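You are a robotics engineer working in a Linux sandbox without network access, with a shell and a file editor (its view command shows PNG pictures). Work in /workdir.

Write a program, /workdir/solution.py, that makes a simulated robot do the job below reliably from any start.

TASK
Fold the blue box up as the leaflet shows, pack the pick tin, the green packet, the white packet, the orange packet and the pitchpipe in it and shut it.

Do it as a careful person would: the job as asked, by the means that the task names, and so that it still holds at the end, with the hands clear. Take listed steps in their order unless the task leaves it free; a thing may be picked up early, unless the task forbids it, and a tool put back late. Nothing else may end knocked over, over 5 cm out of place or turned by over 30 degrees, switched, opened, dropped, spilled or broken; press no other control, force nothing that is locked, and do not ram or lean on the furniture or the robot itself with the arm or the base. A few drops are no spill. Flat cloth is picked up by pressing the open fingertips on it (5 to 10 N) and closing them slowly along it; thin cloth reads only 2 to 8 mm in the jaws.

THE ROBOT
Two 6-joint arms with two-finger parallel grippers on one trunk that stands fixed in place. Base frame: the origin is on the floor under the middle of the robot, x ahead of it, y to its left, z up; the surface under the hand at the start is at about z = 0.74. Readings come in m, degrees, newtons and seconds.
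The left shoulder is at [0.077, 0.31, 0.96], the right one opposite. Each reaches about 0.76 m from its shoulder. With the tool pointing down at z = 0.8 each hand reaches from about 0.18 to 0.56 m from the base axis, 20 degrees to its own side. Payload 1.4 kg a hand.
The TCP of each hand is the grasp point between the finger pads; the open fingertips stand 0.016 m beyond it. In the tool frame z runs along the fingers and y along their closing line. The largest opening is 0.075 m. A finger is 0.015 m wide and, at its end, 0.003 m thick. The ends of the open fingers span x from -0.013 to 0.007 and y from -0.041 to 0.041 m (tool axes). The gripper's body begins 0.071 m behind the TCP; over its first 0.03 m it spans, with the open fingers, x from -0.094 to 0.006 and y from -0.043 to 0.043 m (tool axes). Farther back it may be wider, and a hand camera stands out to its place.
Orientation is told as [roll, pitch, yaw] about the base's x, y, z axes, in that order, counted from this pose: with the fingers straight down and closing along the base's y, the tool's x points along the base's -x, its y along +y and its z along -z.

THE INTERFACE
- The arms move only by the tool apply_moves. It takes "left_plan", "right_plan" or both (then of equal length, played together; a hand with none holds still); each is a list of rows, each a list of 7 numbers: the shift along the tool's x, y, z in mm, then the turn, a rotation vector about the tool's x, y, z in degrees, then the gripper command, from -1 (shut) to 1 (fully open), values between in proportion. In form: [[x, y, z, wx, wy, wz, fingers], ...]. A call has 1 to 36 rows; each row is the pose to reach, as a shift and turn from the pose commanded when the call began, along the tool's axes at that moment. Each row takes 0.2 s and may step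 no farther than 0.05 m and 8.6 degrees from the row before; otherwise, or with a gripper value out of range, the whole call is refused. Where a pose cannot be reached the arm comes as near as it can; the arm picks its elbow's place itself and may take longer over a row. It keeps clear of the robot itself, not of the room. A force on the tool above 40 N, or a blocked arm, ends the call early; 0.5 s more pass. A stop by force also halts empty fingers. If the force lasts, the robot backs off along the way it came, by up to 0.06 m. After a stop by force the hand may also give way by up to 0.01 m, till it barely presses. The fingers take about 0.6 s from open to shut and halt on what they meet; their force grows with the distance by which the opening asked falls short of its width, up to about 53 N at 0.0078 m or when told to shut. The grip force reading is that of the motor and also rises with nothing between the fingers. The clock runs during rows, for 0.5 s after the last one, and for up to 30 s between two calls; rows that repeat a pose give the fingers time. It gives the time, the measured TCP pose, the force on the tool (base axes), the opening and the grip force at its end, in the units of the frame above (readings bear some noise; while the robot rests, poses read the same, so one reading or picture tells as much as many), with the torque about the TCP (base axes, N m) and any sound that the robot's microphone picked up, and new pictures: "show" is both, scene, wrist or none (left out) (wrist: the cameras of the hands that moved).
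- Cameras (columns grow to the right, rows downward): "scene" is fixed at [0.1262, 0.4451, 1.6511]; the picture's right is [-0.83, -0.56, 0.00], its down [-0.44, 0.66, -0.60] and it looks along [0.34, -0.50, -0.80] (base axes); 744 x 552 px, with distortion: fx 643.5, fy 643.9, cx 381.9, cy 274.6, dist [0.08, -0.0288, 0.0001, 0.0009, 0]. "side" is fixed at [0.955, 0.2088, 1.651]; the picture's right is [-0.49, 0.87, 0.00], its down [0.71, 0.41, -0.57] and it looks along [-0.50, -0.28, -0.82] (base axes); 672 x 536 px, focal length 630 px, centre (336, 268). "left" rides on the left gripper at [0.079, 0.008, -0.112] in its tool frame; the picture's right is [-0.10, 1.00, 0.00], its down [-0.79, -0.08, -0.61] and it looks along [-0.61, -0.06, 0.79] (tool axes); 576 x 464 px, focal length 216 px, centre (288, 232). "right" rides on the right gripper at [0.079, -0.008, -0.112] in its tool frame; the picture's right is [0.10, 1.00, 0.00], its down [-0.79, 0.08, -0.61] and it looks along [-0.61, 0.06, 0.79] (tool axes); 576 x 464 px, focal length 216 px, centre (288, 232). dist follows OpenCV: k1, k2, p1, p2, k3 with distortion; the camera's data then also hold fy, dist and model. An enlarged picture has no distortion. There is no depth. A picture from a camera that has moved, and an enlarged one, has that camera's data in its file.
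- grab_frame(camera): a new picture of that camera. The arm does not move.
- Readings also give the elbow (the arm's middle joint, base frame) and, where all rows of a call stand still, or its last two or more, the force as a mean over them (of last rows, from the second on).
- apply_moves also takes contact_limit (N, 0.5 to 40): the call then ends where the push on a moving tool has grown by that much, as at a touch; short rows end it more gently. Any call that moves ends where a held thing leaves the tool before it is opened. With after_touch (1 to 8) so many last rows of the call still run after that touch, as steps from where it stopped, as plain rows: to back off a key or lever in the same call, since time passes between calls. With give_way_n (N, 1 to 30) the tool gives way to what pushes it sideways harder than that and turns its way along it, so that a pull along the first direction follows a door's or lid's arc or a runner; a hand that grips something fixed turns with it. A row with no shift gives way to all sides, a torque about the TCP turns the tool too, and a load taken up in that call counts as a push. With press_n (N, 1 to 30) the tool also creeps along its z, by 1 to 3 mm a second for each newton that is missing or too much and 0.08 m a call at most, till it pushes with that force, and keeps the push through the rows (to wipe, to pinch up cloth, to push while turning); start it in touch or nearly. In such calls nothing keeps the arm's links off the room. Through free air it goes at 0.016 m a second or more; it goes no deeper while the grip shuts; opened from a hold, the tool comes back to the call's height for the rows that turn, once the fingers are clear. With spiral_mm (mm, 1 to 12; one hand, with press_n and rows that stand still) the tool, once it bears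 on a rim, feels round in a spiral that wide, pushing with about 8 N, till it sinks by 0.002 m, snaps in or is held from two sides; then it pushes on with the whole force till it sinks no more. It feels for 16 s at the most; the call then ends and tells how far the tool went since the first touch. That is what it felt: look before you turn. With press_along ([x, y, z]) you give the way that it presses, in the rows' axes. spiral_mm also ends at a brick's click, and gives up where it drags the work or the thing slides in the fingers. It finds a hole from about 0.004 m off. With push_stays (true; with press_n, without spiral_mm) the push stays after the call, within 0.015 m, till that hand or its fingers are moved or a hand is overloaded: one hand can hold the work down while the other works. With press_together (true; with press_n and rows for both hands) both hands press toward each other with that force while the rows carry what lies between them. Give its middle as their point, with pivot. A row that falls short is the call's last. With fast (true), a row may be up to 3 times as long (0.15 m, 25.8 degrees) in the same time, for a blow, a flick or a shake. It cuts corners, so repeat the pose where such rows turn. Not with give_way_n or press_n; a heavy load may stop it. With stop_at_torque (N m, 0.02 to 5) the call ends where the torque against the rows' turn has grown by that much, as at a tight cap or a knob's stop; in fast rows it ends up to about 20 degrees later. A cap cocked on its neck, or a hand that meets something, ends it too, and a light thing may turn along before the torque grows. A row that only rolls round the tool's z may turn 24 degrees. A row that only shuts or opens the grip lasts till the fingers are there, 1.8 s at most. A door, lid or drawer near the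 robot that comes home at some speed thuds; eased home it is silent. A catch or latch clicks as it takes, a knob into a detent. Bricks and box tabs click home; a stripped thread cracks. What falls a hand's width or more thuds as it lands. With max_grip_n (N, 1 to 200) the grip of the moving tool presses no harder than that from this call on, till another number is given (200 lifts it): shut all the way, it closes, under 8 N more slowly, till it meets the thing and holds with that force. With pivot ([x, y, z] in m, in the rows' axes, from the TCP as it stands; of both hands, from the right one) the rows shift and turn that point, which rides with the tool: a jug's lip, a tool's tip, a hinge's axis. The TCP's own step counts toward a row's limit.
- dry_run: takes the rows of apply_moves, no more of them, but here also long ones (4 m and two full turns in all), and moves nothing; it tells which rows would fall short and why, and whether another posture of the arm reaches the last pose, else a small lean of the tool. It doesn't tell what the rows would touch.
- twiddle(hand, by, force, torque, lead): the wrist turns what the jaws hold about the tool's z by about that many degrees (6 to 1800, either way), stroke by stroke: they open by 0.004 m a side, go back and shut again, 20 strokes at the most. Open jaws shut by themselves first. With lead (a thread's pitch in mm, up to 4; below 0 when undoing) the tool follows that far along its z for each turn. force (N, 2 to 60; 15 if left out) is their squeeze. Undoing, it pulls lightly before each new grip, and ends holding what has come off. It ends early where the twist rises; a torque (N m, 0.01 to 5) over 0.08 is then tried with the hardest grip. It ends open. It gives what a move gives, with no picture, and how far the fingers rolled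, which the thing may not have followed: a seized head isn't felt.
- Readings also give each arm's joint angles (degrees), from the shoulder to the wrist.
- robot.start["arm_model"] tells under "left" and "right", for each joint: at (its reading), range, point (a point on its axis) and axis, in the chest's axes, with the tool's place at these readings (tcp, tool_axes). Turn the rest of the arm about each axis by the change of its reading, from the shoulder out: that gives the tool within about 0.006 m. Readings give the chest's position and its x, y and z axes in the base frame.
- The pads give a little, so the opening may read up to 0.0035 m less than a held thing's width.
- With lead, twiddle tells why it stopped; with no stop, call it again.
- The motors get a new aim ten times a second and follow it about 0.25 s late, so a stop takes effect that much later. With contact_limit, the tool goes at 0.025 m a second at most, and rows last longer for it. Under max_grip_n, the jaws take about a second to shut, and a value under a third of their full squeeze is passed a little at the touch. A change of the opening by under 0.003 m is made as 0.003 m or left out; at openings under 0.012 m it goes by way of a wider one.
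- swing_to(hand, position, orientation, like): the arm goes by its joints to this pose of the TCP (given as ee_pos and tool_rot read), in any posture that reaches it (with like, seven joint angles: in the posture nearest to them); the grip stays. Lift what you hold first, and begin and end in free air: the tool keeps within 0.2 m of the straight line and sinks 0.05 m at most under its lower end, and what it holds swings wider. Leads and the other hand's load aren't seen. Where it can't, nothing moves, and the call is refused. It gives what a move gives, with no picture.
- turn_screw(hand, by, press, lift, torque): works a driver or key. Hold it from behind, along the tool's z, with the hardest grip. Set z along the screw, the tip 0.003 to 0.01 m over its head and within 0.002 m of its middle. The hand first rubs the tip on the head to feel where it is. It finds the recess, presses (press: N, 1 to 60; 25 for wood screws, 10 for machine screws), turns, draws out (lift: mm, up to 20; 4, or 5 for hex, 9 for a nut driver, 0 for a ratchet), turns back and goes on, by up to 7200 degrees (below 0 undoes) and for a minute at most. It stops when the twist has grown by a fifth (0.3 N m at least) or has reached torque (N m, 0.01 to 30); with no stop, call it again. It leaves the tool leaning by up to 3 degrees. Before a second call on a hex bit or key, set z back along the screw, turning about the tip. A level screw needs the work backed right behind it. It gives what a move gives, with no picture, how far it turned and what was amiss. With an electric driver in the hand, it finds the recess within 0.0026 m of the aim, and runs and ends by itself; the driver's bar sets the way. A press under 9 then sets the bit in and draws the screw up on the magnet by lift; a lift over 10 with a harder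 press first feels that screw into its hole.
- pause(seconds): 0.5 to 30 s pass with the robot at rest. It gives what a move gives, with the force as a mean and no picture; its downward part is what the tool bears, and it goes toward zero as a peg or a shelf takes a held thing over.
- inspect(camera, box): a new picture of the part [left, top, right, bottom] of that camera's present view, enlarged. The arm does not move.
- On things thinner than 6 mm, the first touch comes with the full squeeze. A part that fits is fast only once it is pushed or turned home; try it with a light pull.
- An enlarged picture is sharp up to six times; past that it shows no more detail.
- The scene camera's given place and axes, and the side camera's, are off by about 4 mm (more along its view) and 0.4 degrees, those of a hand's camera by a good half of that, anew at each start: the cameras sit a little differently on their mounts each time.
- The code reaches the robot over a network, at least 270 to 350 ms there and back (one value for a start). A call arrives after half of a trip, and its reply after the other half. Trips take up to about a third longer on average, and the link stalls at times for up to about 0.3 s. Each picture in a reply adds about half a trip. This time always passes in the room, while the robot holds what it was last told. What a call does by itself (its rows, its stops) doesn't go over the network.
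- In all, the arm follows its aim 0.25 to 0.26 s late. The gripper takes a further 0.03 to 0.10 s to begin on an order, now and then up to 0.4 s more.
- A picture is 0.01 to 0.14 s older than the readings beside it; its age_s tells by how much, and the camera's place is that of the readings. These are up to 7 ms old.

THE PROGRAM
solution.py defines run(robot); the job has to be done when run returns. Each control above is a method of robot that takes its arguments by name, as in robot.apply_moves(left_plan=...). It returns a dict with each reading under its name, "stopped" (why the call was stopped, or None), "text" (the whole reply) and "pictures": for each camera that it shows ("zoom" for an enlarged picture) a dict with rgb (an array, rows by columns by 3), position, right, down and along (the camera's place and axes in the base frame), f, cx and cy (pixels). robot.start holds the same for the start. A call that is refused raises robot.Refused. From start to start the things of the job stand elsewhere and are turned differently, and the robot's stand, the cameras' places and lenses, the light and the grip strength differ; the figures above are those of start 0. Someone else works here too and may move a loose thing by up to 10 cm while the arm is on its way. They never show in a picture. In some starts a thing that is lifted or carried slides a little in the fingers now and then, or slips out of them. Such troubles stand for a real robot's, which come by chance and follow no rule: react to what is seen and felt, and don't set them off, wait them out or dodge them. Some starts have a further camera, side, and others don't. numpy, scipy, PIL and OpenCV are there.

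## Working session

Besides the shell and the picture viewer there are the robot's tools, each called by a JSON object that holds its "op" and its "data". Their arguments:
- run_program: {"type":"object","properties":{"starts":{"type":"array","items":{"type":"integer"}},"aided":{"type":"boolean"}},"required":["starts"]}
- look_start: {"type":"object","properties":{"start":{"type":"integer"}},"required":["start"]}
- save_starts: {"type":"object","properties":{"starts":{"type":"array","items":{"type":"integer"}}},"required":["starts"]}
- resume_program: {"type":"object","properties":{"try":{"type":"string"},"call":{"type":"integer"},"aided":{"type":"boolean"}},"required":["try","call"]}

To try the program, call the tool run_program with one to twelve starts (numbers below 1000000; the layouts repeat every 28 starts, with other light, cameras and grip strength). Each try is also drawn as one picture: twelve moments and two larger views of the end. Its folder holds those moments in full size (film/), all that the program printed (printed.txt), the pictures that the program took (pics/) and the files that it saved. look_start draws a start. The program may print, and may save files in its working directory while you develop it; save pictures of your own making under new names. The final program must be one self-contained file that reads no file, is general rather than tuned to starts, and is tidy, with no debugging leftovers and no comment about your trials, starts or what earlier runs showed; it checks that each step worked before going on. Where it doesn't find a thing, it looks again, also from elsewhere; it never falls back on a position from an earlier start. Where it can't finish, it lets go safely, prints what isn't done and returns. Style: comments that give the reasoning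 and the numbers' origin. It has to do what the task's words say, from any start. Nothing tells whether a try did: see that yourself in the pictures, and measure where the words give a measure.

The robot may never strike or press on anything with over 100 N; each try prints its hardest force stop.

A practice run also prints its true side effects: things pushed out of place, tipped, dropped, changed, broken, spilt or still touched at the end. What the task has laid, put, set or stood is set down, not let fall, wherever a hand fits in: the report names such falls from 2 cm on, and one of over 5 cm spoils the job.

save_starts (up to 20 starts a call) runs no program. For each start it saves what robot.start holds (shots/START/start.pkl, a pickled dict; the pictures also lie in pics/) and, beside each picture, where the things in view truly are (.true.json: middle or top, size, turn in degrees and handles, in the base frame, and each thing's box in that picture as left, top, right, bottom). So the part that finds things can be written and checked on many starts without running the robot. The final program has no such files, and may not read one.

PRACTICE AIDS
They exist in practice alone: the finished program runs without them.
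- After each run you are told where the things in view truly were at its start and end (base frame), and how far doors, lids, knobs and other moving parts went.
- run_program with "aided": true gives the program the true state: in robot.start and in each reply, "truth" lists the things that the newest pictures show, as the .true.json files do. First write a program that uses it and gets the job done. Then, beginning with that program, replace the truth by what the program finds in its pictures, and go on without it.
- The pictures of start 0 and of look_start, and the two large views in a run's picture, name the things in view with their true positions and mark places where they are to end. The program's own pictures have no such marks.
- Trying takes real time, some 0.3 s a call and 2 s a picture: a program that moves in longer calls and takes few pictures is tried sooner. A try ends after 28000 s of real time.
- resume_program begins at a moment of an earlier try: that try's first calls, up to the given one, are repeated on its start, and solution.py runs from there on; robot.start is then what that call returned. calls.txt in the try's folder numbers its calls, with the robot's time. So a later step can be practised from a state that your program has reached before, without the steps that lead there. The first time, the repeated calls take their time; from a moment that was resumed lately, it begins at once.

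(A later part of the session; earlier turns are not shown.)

```bash
cd /workdir; cat src/10_geom.py src/20_box.py
```

```text
import collections
import contextlib
import dataclasses
import functools
import itertools
import math
import re

import cv2
import numpy as np
from scipy.linalg import block_diag
from scipy.spatial.distance import cdist
from scipy.spatial.transform import Rotation

MM = 1e-3
TABLE = 0.74  # the height of the table's top
HANDS = ('left', 'right')
SIGN = {'left': 1, 'right': -1}
OTHER = {'left': 'right', 'right': 'left'}
TOOL_DOWN = np.diag([-1.0, 1.0, -1.0])  # the tool's axes at roll = pitch = yaw = 0


class Trouble(Exception):
    """A step did not work."""


class Slipped(Trouble):
    """What a hand held has left it."""


# --------------------------------------------------------------------------- geometry

def rot_vec(degrees):
    return cv2.Rodrigues(np.radians(np.asarray(degrees, float)))[0]


def rot_z(degrees):
    return rot_vec((0, 0, degrees))


def vec_rot(matrix):
    """The rotation vector of a matrix, in degrees."""
    spin = np.array([matrix[2, 1] - matrix[1, 2], matrix[0, 2] - matrix[2, 0], matrix[1, 0] - matrix[0, 1]])
    sine = math.sqrt(spin @ spin) + 1e-12
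    return spin / sine * math.degrees(math.atan2(sine, matrix.trace() - 1))


def pose(position=(0, 0, 0), axes=np.eye(3)):
    t = np.eye(4)
    t[:3, :3], t[:3, 3] = axes, position
    return t


def on_table(x, y, yaw=0.0):
    """A frame that lies on the table's top."""
    return pose((x, y, TABLE), rot_z(yaw))


def heading(t):
    return math.degrees(math.atan2(t[1, 0], t[0, 0]))


def inverse(t):
    return pose(-t[:3, :3].T @ t[:3, 3], t[:3, :3].T)


def apply(t, points):
    return np.asarray(points, float) @ t[:3, :3].T + t[:3, 3]


def turn_about(point, axis, degrees):
    r = rot_vec(np.multiply(axis, degrees))
    return pose(point - r @ point, r)


def unit(v):
    v = np.asarray(v, float)
    return v / np.linalg.norm(v, axis=-1, keepdims=True)


def wrap(degrees, period=360):
    return (degrees + period / 2) % period - period / 2


def blend(a, b, s):
    """The pose a share s of the way from a to b."""
    turn = vec_rot(a[:3, :3].T @ b[:3, :3])
    return pose(a[:3, 3] + s * (b[:3, 3] - a[:3, 3]), a[:3, :3] @ rot_vec(s * turn))


def gap(a, b):
    """Distance (m) and turn (degrees) between two poses."""
    return np.linalg.norm(a[:3, 3] - b[:3, 3]), np.linalg.norm(vec_rot(a[:3, :3].T @ b[:3, :3]))


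def rectangle(x0, x1, y0, y1):
    return np.array([(x0, y0, 0), (x1, y0, 0), (x1, y1, 0), (x0, y1, 0)], float)


def distances(blocks, spheres):
    """How far each sphere (x, y, z, radius) is from the nearest block (frame, low, high)."""
    frames, low, high = map(np.array, zip(*blocks))
    local = (spheres[:, :3] - frames[:, None, :3, 3]) @ frames[:, :3, :3]
    beyond = np.maximum(low[:, None] - local, local - high[:, None])
    signed = np.linalg.norm(np.maximum(beyond, 0), axis=2) + np.minimum(beyond.max(2), 0)
    return signed.min(0) - spheres[:, 3]


def read_pose(reply, hand):
    axes = Rotation.from_euler('xyz', reply[hand + '_tool_rot'], degrees=True).as_matrix()
    return pose(reply[hand + '_ee_pos'], axes @ TOOL_DOWN)


class Chain:
    """One arm's kinematics, from robot.start['arm_model'] (its third joint is a dummy)."""
    USED = [0, 1, 3, 4, 5, 6]

    def __init__(self, start, hand):
        model = start['arm_model'][hand]
        chest = pose(start['chest position'], np.array(start['chest axes']).T)
        self.at = np.array(model['at'])[self.USED]
        self.low, self.high = np.array(model['range'])[self.USED].T
        self.low[2] = 12  # with its elbow straighter than this, an arm no longer gives way to a touch
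        self.points = apply(chest, np.array(model['point'])[self.USED])
        self.axes = unit(np.array(model['axis'])[self.USED] @ chest[:3, :3].T)
        axes = Rotation.from_matrix(np.array(model['tool_axes']).T).as_matrix()
        self.tool = chest @ pose(model['tcp'], axes)
        # A joint's motion is the exponential of its twist, which Rodrigues' formula gives.
        self.twists = np.zeros((6, 4, 4))
        self.twists[:, :3, :3] = np.cross(np.eye(3), self.axes[:, None])
        self.twists[:, :3, 3] = np.cross(self.points, self.axes)

    def forward(self, q):
        """The tool's pose, and a point and the direction of each joint's axis."""
        angles = np.radians(q - self.at)[:, None, None]
        turns = np.eye(4) + np.sin(angles) * self.twists + (1 - np.cos(angles)) * (self.twists @ self.twists)
        links = np.array(list(itertools.accumulate(turns, np.matmul)))
        points = (links[:, :3, :3] @ self.points[..., None])[..., 0] + links[:, :3, 3]
        return links[-1] @ self.tool, points, (links[:, :3, :3] @ self.axes[..., None])[..., 0]

    def guess(self, goal):
        """A posture near the one for this pose: the arm turned toward it, the wrist rolled."""
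        toward = goal[:3, 3] - 0.2 * goal[:3, 2] - self.points[0]
        swing = math.degrees(math.atan2(toward[1], toward[0]))
        yaw = math.degrees(math.atan2(-goal[0, 1], goal[1, 1]))
        mirror = np.sign(self.axes[0, 2])  # the left arm counts these two joints the other way
        return np.array([mirror * swing, 35, 110, 10, 90, mirror * np.clip(wrap(swing - yaw), -110, 110)])

    def solve(self, goal, q, margin=2.0):
        """Joint angles for a pose by damped least squares, and whether they reach it."""
        q = np.array(q, float)
        for _ in range(20):
            t, points, axes = self.forward(q)
            turn = np.radians(vec_rot(goal[:3, :3] @ t[:3, :3].T))
            error = np.r_[goal[:3, 3] - t[:3, 3], 0.2 * turn]
            if np.linalg.norm(error) < 1e-4:
                return q, True
            jac = np.vstack([np.cross(axes, t[:3, 3] - points).T, 0.2 * axes.T])
            step = np.degrees(np.linalg.solve(jac.T @ jac + 1e-5 * np.eye(6), jac.T @ error))
            step *= min(1.0, 25 / np.abs(step).max())
            q = np.clip(q + step, self.low + margin, self.high - margin)
        return q, False


# --------------------------------------------------------------------------- the box

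# The blank in its own frame, in mm, measured in rectified close-ups: the origin is on the table
# under the floor's middle, x points to the lid, y to the left. The creases lie in the middle of
# the card's thickness. A panel is (parent, point on its crease, the crease's direction, outline);
# a positive angle lifts it off the table. The floor's own angle is its tilt about the back crease.
CARD = 3.0
Panel = collections.namedtuple('Panel', 'parent point axis outline')


def make_panels():
    def both_halves(half):
        return half + [(x, -y) for x, y in reversed(half)]

    panels = {
        'floor': (None, (71.5, 0), (0, 1), both_halves([(-71.5, 86.5), (71.5, 86.5)])),
        'front': ('floor', (-71.5, 0), (0, 1), both_halves([(-118.6, 87.5), (-71.5, 87.5)])),
        'top': ('front', (-118.6, 0), (0, 1), both_halves([(-125.3, 83.4), (-118.6, 83.4)])),
        'inner': ('top', (-125.3, 0), (0, 1), both_halves(
            [(-170.7, 29), (-173.7, 31), (-173.7, 63), (-170.7, 65), (-170.7, 80.4), (-125.3, 83.2)])),
        'back': ('floor', (71.5, 0), (0, -1), both_halves([(71.5, 86.5), (119, 86.5)])),
        'lid': ('back', (119, 0), (0, -1), both_halves([(119, 81.8), (251.5, 81.8)])),
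        'flap': ('lid', (251.5, 0), (0, -1), both_halves([(251.5, 76.5), (289.9, 65)])),
    }
    for side, s in (('left', 1), ('right', -1)):
        def mirrored(points):
            return [(x, s * y) for x, y in points][::s]

        panels[side + ' side'] = ('floor', (0, s * 86.5), (s, 0), mirrored(
            [(-69, 86.5), (-69, 133.2), (69, 133.2), (69, 86.5)]))
        panels[side + ' front ear'] = (side + ' side', (-68, 0), (0, 1), mirrored(
            [(-128.4, 89.4), (-128.4, 121), (-108.3, 131.4), (-68, 131.4), (-68, 89.4)]))
        panels[side + ' back ear'] = (side + ' side', (68, 0), (0, -1), mirrored(
            [(68, 89.4), (68, 131.4), (103, 131.4), (122.4, 121), (122.4, 89.4)]))
        panels[side + ' wing'] = ('lid', (0, s * 81.8), (s, 0), mirrored(
            [(125, 81.8), (126.8, 90.3), (131.6, 97.4), (140.2, 104.8), (151.6, 112.4),
             (167.5, 120.3), (229.4, 120.3), (244.3, 81.8)]))
    return {name: Panel(parent, np.array([*point, CARD / 2]) * MM, np.array([*axis, 0.0]),
                        np.array(outline, float) * MM)
            for name, (parent, point, axis, outline) in panels.items()}


PANELS = make_panels()
SLOTS = [np.array([(-67, s * 29), (-62.8, s * 29), (-62.8, s * 66), (-67, s * 66)])[::s] * MM
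         for s in (1, -1)]


def panel_poses(angles):
    """For each panel, the motion from its place in the flat blank to its folded place."""
    poses = {}
    for name, (parent, point, axis, _) in PANELS.items():
        poses[name] = poses.get(parent, np.eye(4)) @ turn_about(point, axis, angles.get(name, 0.0))
    return poses


def carried_by(name):
    """A panel and all those that hang on it."""
    return [name] + [n for child, panel in PANELS.items() if panel.parent == name
                     for n in carried_by(child)]


def on_panel(name, angles, x, y, off):
    """Where the blank's point (x, y) goes, taken `off` out from the panel's outer face (mm)."""
    return apply(panel_poses(angles)[name], np.array([x, y, -off]) * MM) / MM


def inside(outline, xy):
    """Which points lie within an outline (crossing count)."""
    a, b = outline, np.roll(outline, -1, 0)
    x, y = xy[..., 0, None], xy[..., 1, None]
    crossing = a[:, 0] + (y - a[:, 1]) * (b[:, 0] - a[:, 0]) / (b[:, 1] - a[:, 1] + 1e-12)
    return (((a[:, 1] > y) != (b[:, 1] > y)) & (x < crossing)).sum(-1) % 2 == 1


def rim_samples(spacing=0.004):
    """Points along each panel's rim: (points, outward directions, is it a cut and not a crease)."""
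    rims = {}
    for name, (*_, outline) in PANELS.items():
        points, outward = [], []
        for loop in [outline] + (SLOTS if name == 'floor' else []):
            for a, b in zip(loop, np.roll(loop, -1, 0)):
                n = int(np.linalg.norm(b - a) / spacing)
                points += [a + (b - a) * (i + 0.5) / n for i in range(n)]
                outward += [unit([a[1] - b[1], b[0] - a[0]])] * n
        points, outward = np.array(points), np.array(outward)
        beyond = points + 0.0012 * outward
        crease = np.any([inside(other.outline, beyond) for key, other in PANELS.items()
                         if key != name and key != 'floor'], 0)
        if name != 'floor':
            crease |= inside(PANELS['floor'].outline, beyond)
        zeros = np.zeros((len(points), 1))
        rims[name] = np.hstack([points, zeros + CARD / 2 * MM]), np.hstack([outward, zeros]), ~crease
    return rims


RIMS = rim_samples()


@dataclasses.dataclass(frozen=True)
class Box:
    """Where the box lies and how far each crease is folded."""
    frame: np.ndarray
    angles: dict

    def folded(self, angles):
        return Box(self.frame, {**self.angles, **angles})

    def poses(self):
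        return {name: self.frame @ t for name, t in panel_poses(self.angles).items()}

    def outlines(self):
        return [apply(t, np.insert(PANELS[name].outline, 2, CARD / 2 * MM, axis=1))
                for name, t in self.poses().items()]

    def blocks(self):
        return [(t, [*PANELS[name].outline.min(0), 0], [*PANELS[name].outline.max(0), CARD * MM])
                for name, t in self.poses().items()]


# --------------------------------------------------------------------------- the things to pack

@dataclasses.dataclass(frozen=True)
class Thing:
    """Sizes in mm. Its frame lies under its middle, with x along its longer side."""
    name: str
    colour: str
    size: tuple
    slot: tuple  # its place on the box's floor: x, y and turn
    round: bool = False

    def footprint(self, margin=0.0):
        x, y = self.size[0] / 2 + margin, self.size[1] / 2 + margin
        if self.round:
            return np.array([rot_z(a) @ [x, 0, 0] for a in range(0, 360, 15)]) * MM
        return rectangle(-x, x, -y, y) * MM

    def block(self, frame):
        x, y, z = np.array(self.size) * MM
        return frame, [-x / 2, -y / 2, 0], [x / 2, y / 2, z]


# The slots make two rows. They leave 7 mm or more between the things and to where the flap, the
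# wings and the ears come to stand, and 17 mm for the fingers.
THINGS = [
    Thing('pick tin', 'red', (58, 42, 17), (38, 37, 90)),
    Thing('green packet', 'green', (56, 36, 18), (-22, 49, 0)),
    Thing('white packet', 'white', (62, 26, 17), (-21, 1, 0)),
    Thing('orange packet', 'orange', (48, 38, 20), (-26, -48, 0)),
    Thing('pitchpipe', 'black', (52, 52, 17), (33, -40, 0), round=True),
]
```

```bash
cd /workdir; cat src/40_hands.py
```

```text
# --------------------------------------------------------------------------- the hands

TIP = pose([0, 0, 14.5 * MM])  # the fingers' ends, seen from the TCP
OPEN = 75.0
# N m per radian, from how far each joint gives way while a hand presses on the table.
STIFFNESS = np.array([260, 350, 200, 48, 15, 11.0])
# The hand's shape in mm from the fingers' ends, measured in close-ups. A finger thickens toward
# its root, and its edge on the tool's -x side slants at 43 degrees.
FINGER = np.array([(0, 2.5), (22, 6), (30, 7), (40, 11), (60, 20), (72, 24)])
PALM = np.array([(x, y, -100, 18) for x in (-77, -45, -12) for y in (-27, 0, 27)]
                + [(-44, 0, -135, 32), (-44, 0, -170, 32)]  # the neck
                + [(x, 0, -145, 12) for x in (0, 20, 40, 60)] + [(82, 0, -135, 22)])  # the camera
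BEAM = (np.eye(4), (-0.2, -0.5, 0), (0.165, 0.5, 0.857))  # the part of the robot that it keeps off


def finger_face(spacing):
    """Points over a finger's outer face: (x, thickness, z)."""
    return np.array([(x, np.interp(depth, *FINGER.T), -depth) for depth in np.arange(0, 73, spacing)
                     for x in np.linspace(-6 - 0.93 * depth, 6, 2 + int(depth / (spacing + 4)))])


FINE_FACE, COARSE_FACE = finger_face(2), finger_face(12)


def first_free(ways):
    """The first of some (lack of room, ...) that lacks next to none, or else the least bad one."""
    tried = []
    for way in ways:
        if way[0] < 0.003:
            return way
        tried.append(way)
    return min(tried, key=lambda way: way[0])


@dataclasses.dataclass(frozen=True)
class Tip:
    """Where the fingers' ends are to be, in a frame that lies on the table (mm, degrees, N)."""
    place: tuple
    lean: tuple = (0, 0)  # how far the wrist leans toward the frame's x and y
    yaw: float = 0.0  # at 0 the fingers close along y, and the camera stands out toward -x
    width: float = 0.0
    finger: int = 0  # place is that of the pad on the tool's +y or -y side; 0: midway between them
    push: tuple = (0, 0, 0)  # on the work
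    squeeze: bool = False  # the jaws are told to shut, and `width` is that of what they hold
    carry: np.ndarray = dataclasses.field(default_factory=pose)  # moves the frame, hand and all

    def but(self, **changes):
        return dataclasses.replace(self, **changes)

    def shifted(self, *by):
        return self.but(place=np.add(self.place, by), push=(0, 0, 0))

    def pressing(self, force, sideways=(0, 0)):
        return self.but(push=(*sideways, -force))

    def opening(self):
        return 0.0 if self.squeeze else self.width

    def pose(self, frame):
        nod, tilt, _ = rot_z(-self.yaw) @ [*self.lean, 0]
        axes = rot_z(self.yaw) @ rot_vec((-tilt, 0, 0)) @ rot_vec((0, nod, 0)) @ TOOL_DOWN
        middle = self.place - axes[:, 1] * self.finger * self.width / 2
        return frame @ self.carry @ pose(middle * MM, axes)


class Hands:
    """Moves the hands to true poses: it allows for the joints' offsets and for their softness."""

    def __init__(self, robot):
        self.robot, self.reply = robot, robot.start
        self.chain = {h: Chain(robot.start, h) for h in HANDS}
        self.offset = {h: np.zeros(6) for h in HANDS}
        self.aim = {h: read_pose(robot.start, h) for h in HANDS}
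        self.opening = {h: self.width(h) for h in HANDS}
        self.clicks = 0

    def width(self, hand):
        return self.reply[hand + '_grip_width'] / MM

    def joints(self, hand):
        """The joint angles as read, made exact from the finer reading of the pose."""
        coarse = np.array(self.reply[hand + '_joint angles'])[Chain.USED]
        return self.chain[hand].solve(read_pose(self.reply, hand), coarse, margin=-20)[0]

    def links(self, hand):
        return self.chain[hand].forward(self.joints(hand) + self.offset[hand])

    def tip(self, hand):
        return self.links(hand)[0] @ TIP

    def posture(self, hand, tip, frame, ease=0):
        """The joint readings that give this tip, or None where the arm doesn't reach it.

        To get there the wrist may lean toward the shoulder by up to `ease` degrees more."""
        chain = self.chain[hand]
        toward = unit((apply(inverse(frame @ tip.carry), chain.points[0]) / MM - tip.place)[:2])
        for more in range(0, ease + 1, 3):
            goal = tip.but(lean=tip.lean + more * toward).pose(frame)
            q, reached = chain.solve(goal @ inverse(TIP), chain.guess(goal), margin=-3)
            _, points, axes = chain.forward(q)
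            levers = np.cross(axes, apply(goal, [0, tip.finger * tip.width / 2 * MM, 0]) - points)
            q += np.degrees(levers @ (frame[:3, :3] @ tip.push) / STIFFNESS) - self.offset[hand]
            if reached and np.all((q > chain.low + 2.5) & (q < chain.high - 2.5)):
                return q
        return None

    def needed_posture(self, hand, tip, frame, ease):
        q = self.posture(hand, tip, frame, ease)
        if q is None:
            raise Trouble(f'the {hand} hand does not reach {np.round(tip.pose(frame)[:3, 3], 3)}')
        return q

    def body(self, hand, q, width):
        """Spheres (x, y, z, radius) that fill a hand, its wrist's motors and its forearm."""
        tool, points, axes = self.chain[hand].forward(q + self.offset[hand])
        x, thick, z = COARSE_FACE.T
        local = np.vstack([np.c_[x, s * (width + thick) / 2, z, thick / 2] for s in (1, -1)] + [PALM])
        arm = [(*(points[4] - 0.02 * axes[4]), 0.042), (*points[3], 0.046)]
        arm += [(*(points[3] + k / 4 * (points[2] - points[3])), 0.036) for k in (1, 2, 3, 4)]
        return np.vstack([np.c_[apply(tool @ TIP, local[:, :3] * MM), local[:, 3] * MM], arm])

    def clearance(self, state, blocks):
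        """For each sphere of both arms, the way to the nearest block or to the other arm."""
        left, right = (self.body(h, state[h][:6], state[h][6]) for h in HANDS)
        # The robot itself wants its arms 15 mm farther apart than they need be.
        apart = cdist(left[:, :3], right[:, :3]) - left[:, 3:] - right[:, 3] - 0.015
        return np.minimum(distances(blocks, np.vstack([left, right])), np.r_[apart.min(1), apart.min(0)])

    def raised(self, hand, state, height):
        """A hand's joints and opening with its tool lifted to a height, or as near as it goes."""
        tool = self.chain[hand].forward(state[:6])[0]
        if tool[2, 3] >= height:
            return state
        tool[2, 3] = height
        return np.r_[self.chain[hand].solve(tool, state[:6], margin=4)[0], state[6]]

    def states_between(self, start, end):
        """States from one to another, in steps that are short enough for a row."""
        count = 1
        for h in HANDS:
            tools = [self.chain[h].forward(q)[0] for q in np.linspace(start[h][:6], end[h][:6], 4)]
            shift, turn = np.max([gap(a, b) for a, b in zip(tools, tools[1:])], 0)
            count = max(count, math.ceil(3 * shift / 0.035), math.ceil(3 * turn / 7.5))
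        return [{h: start[h] + (end[h] - start[h]) * (k + 1) / count for h in HANDS}
                for k in range(count)]

    def travel(self, frame, goals, blocks):
        """Bring hands to their tips through free air: by the lowest way that stays 20 mm off
        everything (or as far off as its ends are), together or one after the other."""
        start = {h: np.r_[self.joints(h), self.width(h)] for h in HANDS}
        end = {**start, **{h: np.r_[self.needed_posture(h, tip, frame, 45), tip.width]
                           for h, tip in goals.items()}}
        need = np.minimum(self.clearance(start, blocks), self.clearance(end, blocks)).clip(None, 0.02)

        def leg(group, state):
            """Ways for some hands at rising heights, each with the room that it lacks."""
            for height in (0, 0.87, 0.93, 1.02):
                states = [state]
                for ends, level in ((start, height), (end, height), (end, 0)):
                    via = {**state, **{h: self.raised(h, ends[h], level) for h in group}}
                    states += self.states_between(states[-1], via)
                yield max((need - self.clearance(s, blocks)).max() for s in states), group, states[1:]

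        def route(order):
            legs = []
            for group in order:
                legs.append(first_free(leg(group, legs[-1][2][-1] if legs else start)))
            return max(lack for lack, _, _ in legs), legs

        orders = [[tuple(goals)]] + ([[(h,), (OTHER[h],)] for h in HANDS] if len(goals) > 1 else [])
        lack, legs = first_free(map(route, orders))
        if lack > 0.018:
            raise Trouble('there is no free way for the hands')
        for _, group, states in legs:
            self.play({h: [(self.chain[h].forward(s[h][:6])[0], s[h][6]) for s in states]
                       for h in group})
        for h in HANDS:
            self.confirm_aim(h)

    def go(self, frame, ways, step=30.0, turn=8.0, dwell=0.0, grip=None, holding=False):
        """Lead the hands in step through their lists of tips, by at most `step` mm a row."""
        rows = {h: [] for h in ways}
        last = {h: (self.aim[h], self.opening[h]) for h in ways}
        for k in range(max(map(len, ways.values()))):
            tips = {h: way[min(k, len(way) - 1)] for h, way in ways.items()}
            goal = {h: (self.chain[h].forward(self.needed_posture(h, tip, frame, 12))[0], tip.opening())
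                    for h, tip in tips.items()}
            count = 1
            for h in ways:
                shift, angle = gap(last[h][0] @ TIP, goal[h][0] @ TIP)
                # The jaws close by some 25 mm in a row's time; 15 leaves them a reserve.
                count = max(count, shift / MM / step, angle / turn,
                            abs(goal[h][1] - last[h][1]) / min(step, 15))
            for share in np.arange(1, math.ceil(count) + 1) / math.ceil(count):
                for h in ways:
                    (a, wide_a), (b, wide_b) = last[h], goal[h]
                    rows[h].append((blend(a, b, share), wide_a + share * (wide_b - wide_a)))
            last = goal
        self.play({h: r + [r[-1]] * round(dwell / 0.2) for h, r in rows.items()}, grip, holding)

    def grip(self, hand, width, force=200):
        self.play({hand: [(self.aim[hand], width)] * 3}, force)

    def rise(self, height):
        """Lift both hands straight up, where they are below this height."""
        rows = {}
        for h in HANDS:
            state = self.raised(h, np.r_[self.joints(h), self.opening[h]], height)
            goal = self.chain[h].forward(state[:6])[0]
            rows[h] = [(blend(self.aim[h], goal, k / 10), self.opening[h]) for k in range(1, 11)]
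        self.play(rows)
        for h in HANDS:
            self.confirm_aim(h)

    def confirm_aim(self, hand):
        """Rows count from the pose last commanded, which a call that fell short leaves in doubt. In
        free air a hand rests within 4 mm of it; if this one doesn't, its aim is set anew."""
        here = read_pose(self.reply, hand)
        shift, turn = gap(self.aim[hand], here)
        if shift > 0.006 or turn > 2:
            self.aim[hand] = here
            with contextlib.suppress(self.robot.Refused):
                self.reply = self.robot.swing_to(
                    hand=hand, position=self.reply[hand + '_ee_pos'], orientation=self.reply[hand + '_tool_rot'],
                    like=self.reply[hand + '_joint angles'])

    def play(self, rows, grip=None, holding=False):
        """Send rows of (pose, opening), 36 a call. The robot stops when something leaves its jaws,
        and takes card that springs off a finger for that; unless a hand is `holding`, the rows go on."""
        for _ in range(8):
            plans, grip, count = {'max_grip_n': grip} if grip else {}, None, len(next(iter(rows.values())))
            for h in rows:
                steps = [(inverse(self.aim[h]) @ t, w) for t, w in rows[h][:36]]
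                plans[h + '_plan'] = [[*(t[:3, 3] / MM).tolist(), *vec_rot(t[:3, :3]).tolist(),
                                       float(np.clip(2 * w / OPEN - 1, -1, 1))] for t, w in steps]
            try:
                self.reply = self.robot.apply_moves(**plans)
            except self.robot.Refused as refusal:
                raise Trouble(f'a move was refused: {refusal}') from None
            for h in rows:
                self.aim[h], self.opening[h] = rows[h][:36][-1]
            self.clicks += self.reply['text'].count('click')
            stop, done = self.reply['stopped'], 36
            if stop or 'out of reach' in self.reply['text']:
                # A stop puts the aims of both arms where the arms are, so a hand at rest loses its push.
                moved, rows = tuple(rows), {h: rows.get(h) or [(self.aim[h], self.opening[h])] * count for h in HANDS}
                self.aim.update({h: read_pose(self.reply, h) for h in (HANDS if stop else moved)})
                if not stop or 'left the tool' not in stop:
                    raise Trouble(stop or 'out of reach')
                if holding:
                    raise Slipped(stop)
                row = re.search(r'row (\d+)', stop)
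                done = min(max(int(row[1]) - 2, 0) if row else 36, count - 1)
            if done >= count:
                return
            rows = {h: rest[done:] for h, rest in rows.items()}
        raise Trouble('the robot keeps stopping')
```

```bash
cd /workdir; cat src/50_place.py
```

```text
# --------------------------------------------------------------------------- the workplace

# What stands around the table, as blocks in the frame at its front right corner (m), measured in
# views from above and made 8 mm larger for the error of that frame.
ROOM = [((0, 0, -0.05), (0.8, 0.7, -0.005)),  # the table itself, which the tips may come close to
        ((-0.1, -0.2, -0.7), (1, 0, 1)),  # the wall
        ((0.03, 0.715, -0.7), (1, 1.5, 0.115)),  # the bench
        ((0.137, 0.67, 0.105), (0.193, 0.97, 0.195)),  # the brush that overhangs the bench
        ((0.53, 0.1, 0), (0.8, 0.65, 0.3))]  # the leaflet
PARKED = {'left': Tip((270, 420, 1020), yaw=-35), 'right': Tip((260, -270, 1000), yaw=25)}
# Where the fingers come down beside the flat blank, for its sides and for the lid's wings.
LANES = {'side': rectangle(-20, 45, -165, 165) * MM, 'wing': rectangle(95, 155, -165, 165) * MM}
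# Where the flat blank is pressed to drag it: on its ears. A larger panel would spread the push,
# and with it the table's friction, so widely that the fingers slip when they turn the blank.
PRESS_POINTS = np.array([(x, y, CARD + 2) for x in (-96, 93) for y in (-109, 109)])
# How a thing is taken: the tip stands in `frame`, which lies under the thing's middle, and `rim`
# holds points around the thing's underside in that frame.
Grip = collections.namedtuple('Grip', 'hand tip frame rim')


def distance_map(plan, outlines):
    """For each cell of a plan, how far it is from the nearest outline (m)."""
    return cv2.distanceTransform(np.uint8(plan.draw(outlines) < 0.3), cv2.DIST_L2, 5) * plan.cell


class Workplace:
    """What is known of the table, the box and the things, and the moves that all steps share."""

    def __init__(self, robot):
        self.hands = Hands(robot)
        self.eyes = Eyes(robot, self.hands)
        self.table = self.box = None
        self.station = None  # the frame at which the box is to lie for the present step
        self.doubts = {}  # for each crease that has been worked since the last look: its range
        self.places = {}  # the frames of the things
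        self.packed = set()  # and which of them lie in the box as they should

    # ---- moving

    def blocks(self, without=None):
        return ([BEAM] + [(self.table, *block) for block in ROOM] + self.box.blocks()
                + [thing.block(frame) for thing, frame in self.places.items() if thing != without])

    def go(self, step=30, turn=8, dwell=0.0, grip=None, holding=False, frame=None, **ways):
        self.hands.go(self.box.frame if frame is None else frame, ways, step, turn, dwell, grip, holding)

    def travel(self, frame=None, **goals):
        self.hands.travel(self.box.frame if frame is None else frame, goals, self.blocks())

    def travel_alone(self, frame=None, **goals):
        """Travel, and park a hand that has no goal where it is out of the way and of the picture."""
        frame = self.box.frame if frame is None else frame
        self.travel(frame, **{h: goals.get(h) or PARKED[h].but(carry=inverse(frame)) for h in HANDS})

    def approach(self, **goals):
        """Bring the hands over their work, and see that nothing has been moved meanwhile."""
        before = self.box.frame
        self.travel_alone(**goals)
        if self.look() or self.misplaced(0.7):
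            raise Trouble('something has been moved')
        if gap(before, self.box.frame)[0] > 0.008:
            self.travel(**goals)

    def bear(self, frame, tips, force):
        """Press shut fingers on the flat card, and learn from it how high they truly are."""
        self.go(frame=frame, step=10, **{h: [tip.shifted(0, 0, 14), tip, tip.pressing(force)]
                                         for h, tip in tips.items()})
        for hand in tips:
            self.eyes.feel(hand, TABLE + CARD * MM)

    def let_go(self):
        """Open the jaws a little where they are, and take the hands up."""
        for hand in HANDS:
            with contextlib.suppress(Trouble):
                self.hands.grip(hand, min(OPEN, self.hands.width(hand) + 16))
        self.hands.rise(TABLE + 0.2)

    def until(self, what, done, attempt, tries=5):
        """Repeat an attempt until the pictures show that it has worked."""
        for _ in range(tries):
            if done():
                return
            try:
                self.settle()
                attempt()
            except Trouble as trouble:
                print(f'Could not {what} ({trouble}); looking again.')
                self.let_go()
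            self.look(step_back=True)
        if not done():
            raise Trouble(f'could not {what}')

    # ---- looking

    def angle(self, crease):
        return self.box.angles.get(crease, 0.0)

    def expect(self, creases):
        """Note what a move should do to some creases: (likely, least, most) for each."""
        for name, (likely, *span) in creases.items():
            self.box, self.doubts[name] = creased(self.box, name, likely), span

    def over_blank(self):
        """A frame at the flat blank's middle, or as near to it as the hands reach."""
        middle = apply(self.box.frame, [0.058, 0, 0])
        return on_table(min(middle[0], 0.5), middle[1], heading(self.table))

    def tour(self):
        """Views of the blank from postures like those of the work, spread over each joint's range."""
        views, frame = self.eyes.views(()), self.over_blank()
        for (x, y, z), (nod, tilt), yaw, aside in (((-140, 150, 170), (12, 0), -25, 0),
                                                   ((-190, 112, 75), (-3, 8), -80, 0),
                                                   ((-70, 110, 75), (-12, 25), -35, -60),
                                                   ((40, 130, 90), (-28, 15), 0, 0),
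                                                   ((-110, 140, 100), (0, 10), 15, -50),
                                                   ((-50, 70, 80), (-15, 20), -10, 90)):
            tips = {h: Tip((x, s * y + aside, z), (nod, s * tilt), s * yaw) for h, s in SIGN.items()}
            if not all(self.has_room(h, [(tip, frame)], 0.015, ease=45) for h, tip in tips.items()):
                continue
            try:
                self.travel(frame, **tips)
            except Trouble:
                continue  # the other views are enough
            views += [self.eyes.view(hand) for hand in HANDS]
        return views + self.eyes.views(())

    def survey(self):
        """Find the table, the blank and the things, and learn the errors of cameras and joints."""
        self.hands.rise(1.04)
        self.hands.travel(np.eye(4), {'left': PARKED['left']}, [BEAM])
        for _ in range(3):
            views = self.eyes.views(())
            self.table = find_table(views)
            self.box = find_box(views, Box(on_table(0.45, 0), {}), 0.35, 180)
            views = self.tour()
            self.eyes.forget()
            self.box = self.eyes.fit(views, self.box, {}, (25, 18, 12, 8, 5, 3, 2), learn=True)
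            # Had the blank been moved meanwhile, the views before and after would not both agree.
            if all(met > 0.7 * n - 20 for n, met in (agreement([v], self.box) for v in views)):
                break
        else:
            raise Trouble('could not find the flat blue box')
        self.table = find_table(views)
        for thing in THINGS:
            self.find(thing, views)
        tips = {h: Tip((-25, s * 62, CARD + 2), (-18, s * 16)) for h, s in SIGN.items()}
        frame = self.over_blank()
        if self.reach_for_box(tips, frame):
            self.bear(frame, tips, 14)
            self.bear(frame, tips, 6)
            self.go(frame=frame, **{h: [tip.shifted(0, 0, 60)] for h, tip in tips.items()})

    def look(self, step_back=False):
        """Bring the box's place and creases up to date, if need be also from other places. Tells
        whether one of the things has been moved."""
        def fits(box, share):
            in_view, met = agreement(views, box)
            return met > max(60, share * in_view)

        for x, y, z in ((0, 0, 0), (-60, 170, 170), (-110, 120, 220)):
            if z and step_back:
                self.travel(**{h: Tip((x, s * y, z), yaw=-s * 35) for h, s in SIGN.items()})
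            views = self.eyes.views([h for h in HANDS if z or self.hands.tip(h)[2, 3] < 0.98])
            box = self.eyes.track(views, self.box, self.doubts)
            if not fits(box, 0.65):
                box = self.eyes.track(views, find_box(views, self.box, 0.15, 45), self.doubts)
            if fits(box, 0.65):
                break
        else:
            raise Trouble('the box is not to be seen as it should be')
        if fits(box, 0.8):
            box = self.eyes.fit(views, box, {n: 3 for n, a in box.angles.items() if a > 3}, (4, 2), learn=True)
        self.box, self.doubts = box, {}
        return any([self.has_moved(thing, views) for thing in list(self.places) if thing not in self.packed])

    def ground(self, points):
        """The height at which something would lie at these points; nan beside the table's top."""
        height = np.where(self.on_top(points), TABLE, np.nan)
        for name, t in self.box.poses().items():
            if t[2, 2] > 0.9:
                local = apply(inverse(t), points)
                rise = (CARD * MM - local[..., 2]) / t[2, 2]
                over = inside(PANELS[name].outline, local[..., :2] + rise[..., None] * t[2, :2])
                height = np.where(over, points[..., 2] + rise, height)
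        return height

    def on_top(self, points, margin=0.0):
        """Which points lie on the table, this far within its edges and short of the leaflet."""
        x, y = np.moveaxis(apply(inverse(self.table), points)[..., :2], -1, 0)
        return (x > margin) & (x < 0.56 - margin) & (y > margin) & (y < 0.71 - margin)

    def find(self, thing, views, span=None, close=False):
        """Seek a thing within `span` of where it was, or else all over the table."""
        middle = self.places[thing][:3, 3] if span else apply(self.table, [0.26, 0.35, 0])
        frame = find_thing(views, thing, middle, span or 0.45, self.ground, close)
        if frame is None:
            return False
        # Its two ends look alike, so it is taken to have turned the shorter way.
        before = heading(self.places.get(thing, frame))
        turn = 0 if thing.round else wrap(heading(frame) - before, 180)
        self.places[thing] = pose(frame[:3, 3], rot_z(before + turn))
        return True

    def has_moved(self, thing, views):
        """Whether a thing is found elsewhere, after a picture has shown bare wood in its place."""
        before = self.places[thing]
        core = apply(before, thing.footprint(-8) + [0, 0, thing.size[2] * MM])[None]
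        if (max(sample(view.shows('wood'), view.project(core)).mean() for view in views) < 0.5
                or fit_thing(views, thing, before[:3, 3], 0.008, [heading(before)])[1].max() > 0.6):
            return False
        return self.find(thing, views, 0.13) and gap(before, self.places[thing])[0] > 0.015

    def locate(self, thing, hand):
        """Look at a thing from where the hand is; if it is not there, look all over the table."""
        if thing in self.places:
            views = self.eyes.views([hand])
            if any(self.find(thing, views, span, close=True) for span in (0.01, 0.15)):
                return
        views = self.look_in(hand)
        for x, y, yaw in ((0.1, 0.16, -20), (0.08, 0.2, 15), (0.22, 0.17, 0)):
            self.travel(self.table, **{h: Tip((x / MM, (0.35 + s * y) / MM, 190), (5, 0), s * yaw)
                                       for h, s in SIGN.items()})
            views += self.eyes.views(HANDS)
            if self.find(thing, views, close=True):
                return
        raise Trouble(f'the {thing.name} is not to be seen')

    def look_in(self, hand):
        """Views with a hand's camera right above the box's floor, where no wall hides anything."""
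        self.travel_alone(**{hand: Tip((28, SIGN[hand] * 8, 88), (5, SIGN[hand] * 5), width=OPEN)})
        return self.eyes.views([hand])

    # ---- moving the things

    def has_room(self, hand, tips, margin, without=None, ease=0):
        """Whether a hand reaches all these (tip, frame), with this much room around it."""
        blocks = self.blocks(without)
        for tip, frame in tips:
            q = self.hands.posture(hand, tip, frame, ease)
            if q is None or distances(blocks, self.hands.body(hand, q, tip.width)).min() < margin:
                return False
        return True

    def grips(self, thing, frame, turns, leans):
        """The ways to take a thing that lies at this frame, with the hand turned and leaning so."""
        hands = sorted(HANDS, key=lambda h: np.linalg.norm(self.hands.chain[h].points[0] - frame[:3, 3]))
        for turn, hand, lean in itertools.product(turns, hands, leans):
            across, start = thing.size[abs(wrap(turn, 180)) < 45], frame @ pose(axes=rot_z(turn))
            width = min(across + 18 + abs(wrap(turn, 90)), OPEN)
            # The lowest corner of the fingers stays 4 mm off the table.
            tip = Tip((0, 0, 4 + np.abs(np.sin(np.radians(lean))) @ (6, width / 2)), lean, 0, width)
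            if self.has_room(hand, [(tip, start), (tip.shifted(0, 0, 50), start)], 0.004, thing):
                yield Grip(hand, tip, start, thing.footprint() @ rot_z(turn))

    def lift_for(self, thing, grip, end):
        """How high a thing has to be lifted (mm) to take the grip's frame to `end`: a little, or
        over the box's walls. None if the hand can't do it."""
        hand, tip, start, rim = grip
        down = tip.but(width=tip.width - 10).shifted(0, 0, 2)
        if gap(start, end)[1] > 120 or not self.has_room(hand, [(down, end)], -0.001, thing):
            return None
        frames = [blend(end, start, k / 12) for k in range(13)]
        for lift in (15, 26, 57):
            underside = np.vstack([apply(frame, rim + [0, 0, (lift + 4) * MM]) for frame in frames])
            way = [(down.shifted(0, 0, max(50, lift + 15)), end)]
            way += [(down.shifted(0, 0, lift), frame) for frame in frames]
            if (distances(self.blocks(thing), np.insert(underside, 3, 0, axis=1)).min() > 0.009
                    and self.has_room(hand, way, 0.005, thing)):
                return lift
        return None

    def carry(self, thing, grip, end, lift):
        """Take a thing and set it down with the grip's frame at `end`. Nothing is taken where a
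        closer look shows it elsewhere."""
        hand, tip, start, _ = grip
        before = self.places[thing]
        self.travel_alone(start, **{hand: tip.shifted(0, 0, 50)})
        self.locate(thing, hand)
        shift, turn = gap(before, self.places[thing])
        if shift > 0.012 or turn > 15:
            return
        start = self.places[thing] @ inverse(before) @ start
        self.travel_alone(start, **{hand: tip.shifted(0, 0, 40)})
        self.go(frame=start, step=15, dwell=0.2, **{hand: [tip]})
        self.hands.grip(hand, 0, 25)
        across = self.hands.width(hand)
        if not 10 < across < tip.width - 5:
            raise Trouble(f'the jaws did not close on the {thing.name}')
        held = tip.but(width=across, squeeze=True)
        self.go(frame=start, step=20, holding=True, **{hand: [held.shifted(0, 0, lift)]})
        self.go(frame=end, step=25, holding=True, **{hand: [held.shifted(0, 0, lift)]})
        self.places[thing] = end @ inverse(start) @ self.places[thing]
        self.go(frame=end, step=12, dwell=0.2, holding=True, **{hand: [held.shifted(0, 0, 8), held.pressing(2)]})
        self.hands.opening[hand] = across + 8
        free = tip.but(width=across + 8)
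        self.go(frame=end, dwell=0.4, grip=200, **{hand: [free]})
        self.go(frame=end, step=15, **{hand: [free.shifted(0, 0, 20), free.shifted(0, 0, max(50, lift + 15))]})
        if self.in_box(thing):
            self.look_in(hand)
        self.locate(thing, hand)

    def in_box(self, thing, margin=0.0):
        """Whether a thing lies this far (mm) within the box's walls."""
        x, y, _ = apply(inverse(self.box.frame) @ self.places[thing], thing.footprint(margin)).T / MM
        return -62 < x.min() and x.max() < 72 and np.abs(y).max() < 85

    def free_spots(self, thing, keep_out, near):
        """The 25 points next to `near` that leave a thing 20 mm clear of `keep_out` and the others."""
        plan = Plan(self.places[thing][:3, 3], 0.3, 0.005)
        radius = np.linalg.norm(thing.footprint(), axis=1).max()
        others = [apply(frame, t.footprint()) for t, frame in self.places.items() if t != thing]
        good = self.on_top(plan.points, 0.065) & (distance_map(plan, others + keep_out) > radius + 0.02)
        spots = plan.points[::4, ::4][good[::4, ::4]]
        return spots[np.argsort(np.linalg.norm(spots - near, axis=1))[:25]]

    def shift_thing(self, thing, goals):
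        """Move a thing to the first of these frames that a hand can take it to. The pads also hold
        it when they meet its faces 30 degrees askew, which helps in tight places."""
        here, goals = self.places[thing], list(itertools.islice(goals, 16))
        turns = [0, 180, 90, 270] + [k + skew for skew in (15, -15, 30, -30) for k in (0, 180)]
        for tilt in (0, -9, 9):
            leans = [(nod, tilt) for nod in (-18, -8, -28, -38, -48, 5, 18)]
            for grip, goal in ((grip, goal) for grip in self.grips(thing, here, turns, leans) for goal in goals):
                end = goal @ inverse(here) @ grip.frame
                if lift := self.lift_for(thing, grip, end):
                    self.carry(thing, grip, end, lift)
                    return True
        return False

    def make_room(self, keep_out):
        """Put aside the things that lie within 8 mm of these outlines."""
        def in_the_way(thing):
            plan = Plan(self.places[thing][:3, 3], 0.06, 0.002)
            foot = plan.draw([apply(self.places[thing], thing.footprint(8))])
            return (foot * plan.draw(keep_out)).max() > 0.5

        for _, thing in itertools.product(range(3), list(self.places)):
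            if not self.in_box(thing, -5) and in_the_way(thing):
                here = self.places[thing]
                spots = self.free_spots(thing, keep_out, here[:3, 3])
                self.shift_thing(thing, (pose(spot, here[:3, :3]) for spot in spots))

    # ---- moving the box

    def nodded(self, hand, tip, end):
        """The tip, nodded just enough for the hand to follow the box to this frame, or None."""
        def follows(tip, frame):
            q = self.hands.posture(hand, tip, frame)
            return (q is not None and distances([BEAM], self.hands.body(hand, q, tip.width)).min() > 0.005
                    and self.has_room(hand, [(tip.shifted(0, 0, 40), frame)], 0.005))

        for nod in (*range(-10, -52, -8), 4):
            tip = tip.but(lean=(rot_z(tip.yaw) @ [nod, 0, 0])[:2])
            if all(follows(tip, blend(self.box.frame, end, share)) for share in (0, 1, 0.5)):
                return tip
        return None

    def reach_for_box(self, tips, frame=None):
        """Bring hands over the box. Tells whether all is still where it was."""
        before = self.box.frame
        self.travel_alone(frame, **{h: tip.shifted(0, 0, 55) for h, tip in tips.items()})
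        return not self.look() and gap(before, self.box.frame)[0] < 0.012

    def drag(self, end):
        """Press on the flat blank with both hands and take it along: the fingers grip card (0.75)
        better than the table does (0.55). That friction holds the soft arms back, so each pulls by
        about as much, and aims ahead by what it still lags. Before the fingers lift, their aims
        are brought back to where they are."""
        def lag(hand):
            return (tips[hand].place - apply(inverse(end), self.hands.tip(hand)[:3, 3]) / MM)[:2]

        def at_most(vector, limit):
            return vector * limit / max(limit, np.linalg.norm(vector))

        def presser(hand, point):
            x, y, _ = point - apply(inverse(halfway), self.hands.chain[hand].points[0]) / MM
            return self.nodded(hand, Tip(point, yaw=math.degrees(math.atan2(y, x))), end)

        def awkwardness(pair):  # the hands like to be side by side, and near to the robot
            left, right = apply(halfway, np.array(pair) * MM)
            return unit(right - left)[1] + max(left[0], right[0])

        halfway = blend(self.box.frame, end, 0.5)
        for pair in sorted(itertools.permutations(PRESS_POINTS, 2), key=awkwardness)[:5]:
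            tips = {hand: presser(hand, point) for hand, point in zip(HANDS, pair)}
            if all(tips.values()):
                break
        else:
            raise Trouble('the hands do not reach the blank')
        if not self.reach_for_box(tips):
            return
        self.bear(self.box.frame, tips, 12)
        back, self.box = inverse(end) @ self.box.frame, Box(end, self.box.angles)
        pull, ahead = {h: at_most(lag(h), 5.5) for h in HANDS}, {h: np.zeros(2) for h in HANDS}
        self.go(**{h: [tip.but(carry=back).pressing(12, pull[h])] for h, tip in tips.items()})
        for _ in range(3):
            self.go(step=15, turn=5, **{h: [tip.shifted(*ahead[h], 0).pressing(12, pull[h])]
                                        for h, tip in tips.items()})
            if all(np.linalg.norm(lag(h)) < 3 for h in HANDS):
                break
            ahead = {h: at_most(ahead[h] + lag(h), 15) for h in HANDS}
        tips = {h: tip.shifted(*-lag(h), 0) for h, tip in tips.items()}
        self.go(**{h: [tip.pressing(12), tip, tip.shifted(0, 0, 8), tip.shifted(0, 0, 70)]
                   for h, tip in tips.items()})

    def tow(self, end):
        """Pinch a standing side and lead the box over the table by it."""
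        for hand in HANDS[::-1]:
            pinch = self.nodded(hand, Tip((0, SIGN[hand] * 90, 18), width=44), end)
            if pinch and self.angle(hand + ' side') > 55:
                break
        else:
            raise Trouble('no hand reaches a side of the box')
        if not self.reach_for_box({hand: pinch}):
            return
        shut = pinch.but(width=0).shifted(0, -SIGN[hand] * 3.5, 0)
        self.go(step=15, dwell=0.4, **{hand: [pinch, shut]})
        self.box = Box(end, self.box.angles)
        self.go(step=15, turn=5, dwell=0.4, holding=True, **{hand: [shut.shifted(0, 0, 1)]})
        self.go(**{hand: [pinch, pinch.shifted(0, 0, 55)]})

    def misplaced(self, strictness=1.0):
        shift, turn = gap(self.box.frame, self.station)
        closing = self.angle('lid') > 20  # then no hand can get at a side, so it is left where it is
        return not closing and max(shift / 0.022, turn / 8) * strictness > 1

    def settle(self):
        """Bring the box to its station, and the things out of its way."""
        strictness = 1.0
        for stroke in range(9):
            if not self.misplaced(strictness):
                self.make_room(self.work_area())
                return
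            strictness = 2.0 if stroke < 4 else 1.1
            # It is turned about a point near the blank's middle, where it sweeps least table.
            pivot = pose((0.05, 0, 0))
            start, goal = self.box.frame @ pivot, self.station @ pivot
            strokes = math.ceil(gap(start, goal)[1] / 50 + 0.01)
            way = [blend(start, goal, k / (10 * strokes)) @ inverse(pivot) for k in range(10 * strokes + 1)]
            self.make_room([o for frame in way for o in Box(frame, self.box.angles).outlines()]
                           + self.work_area())
            standing = max(self.angle(h + ' side') for h in HANDS) > 55
            (self.tow if standing else self.drag)(way[10])
            self.look(step_back=True)
        raise Trouble('the box does not come to its place')

    def work_area(self):
        """The part of the table that the box and the fingers need at the station."""
        outlines = Box(self.station, self.box.angles).outlines()
        return outlines + [apply(self.station, lane) for panel, lane in LANES.items()
                           if min(self.angle(f'{h} {panel}') for h in HANDS) < 60]
```

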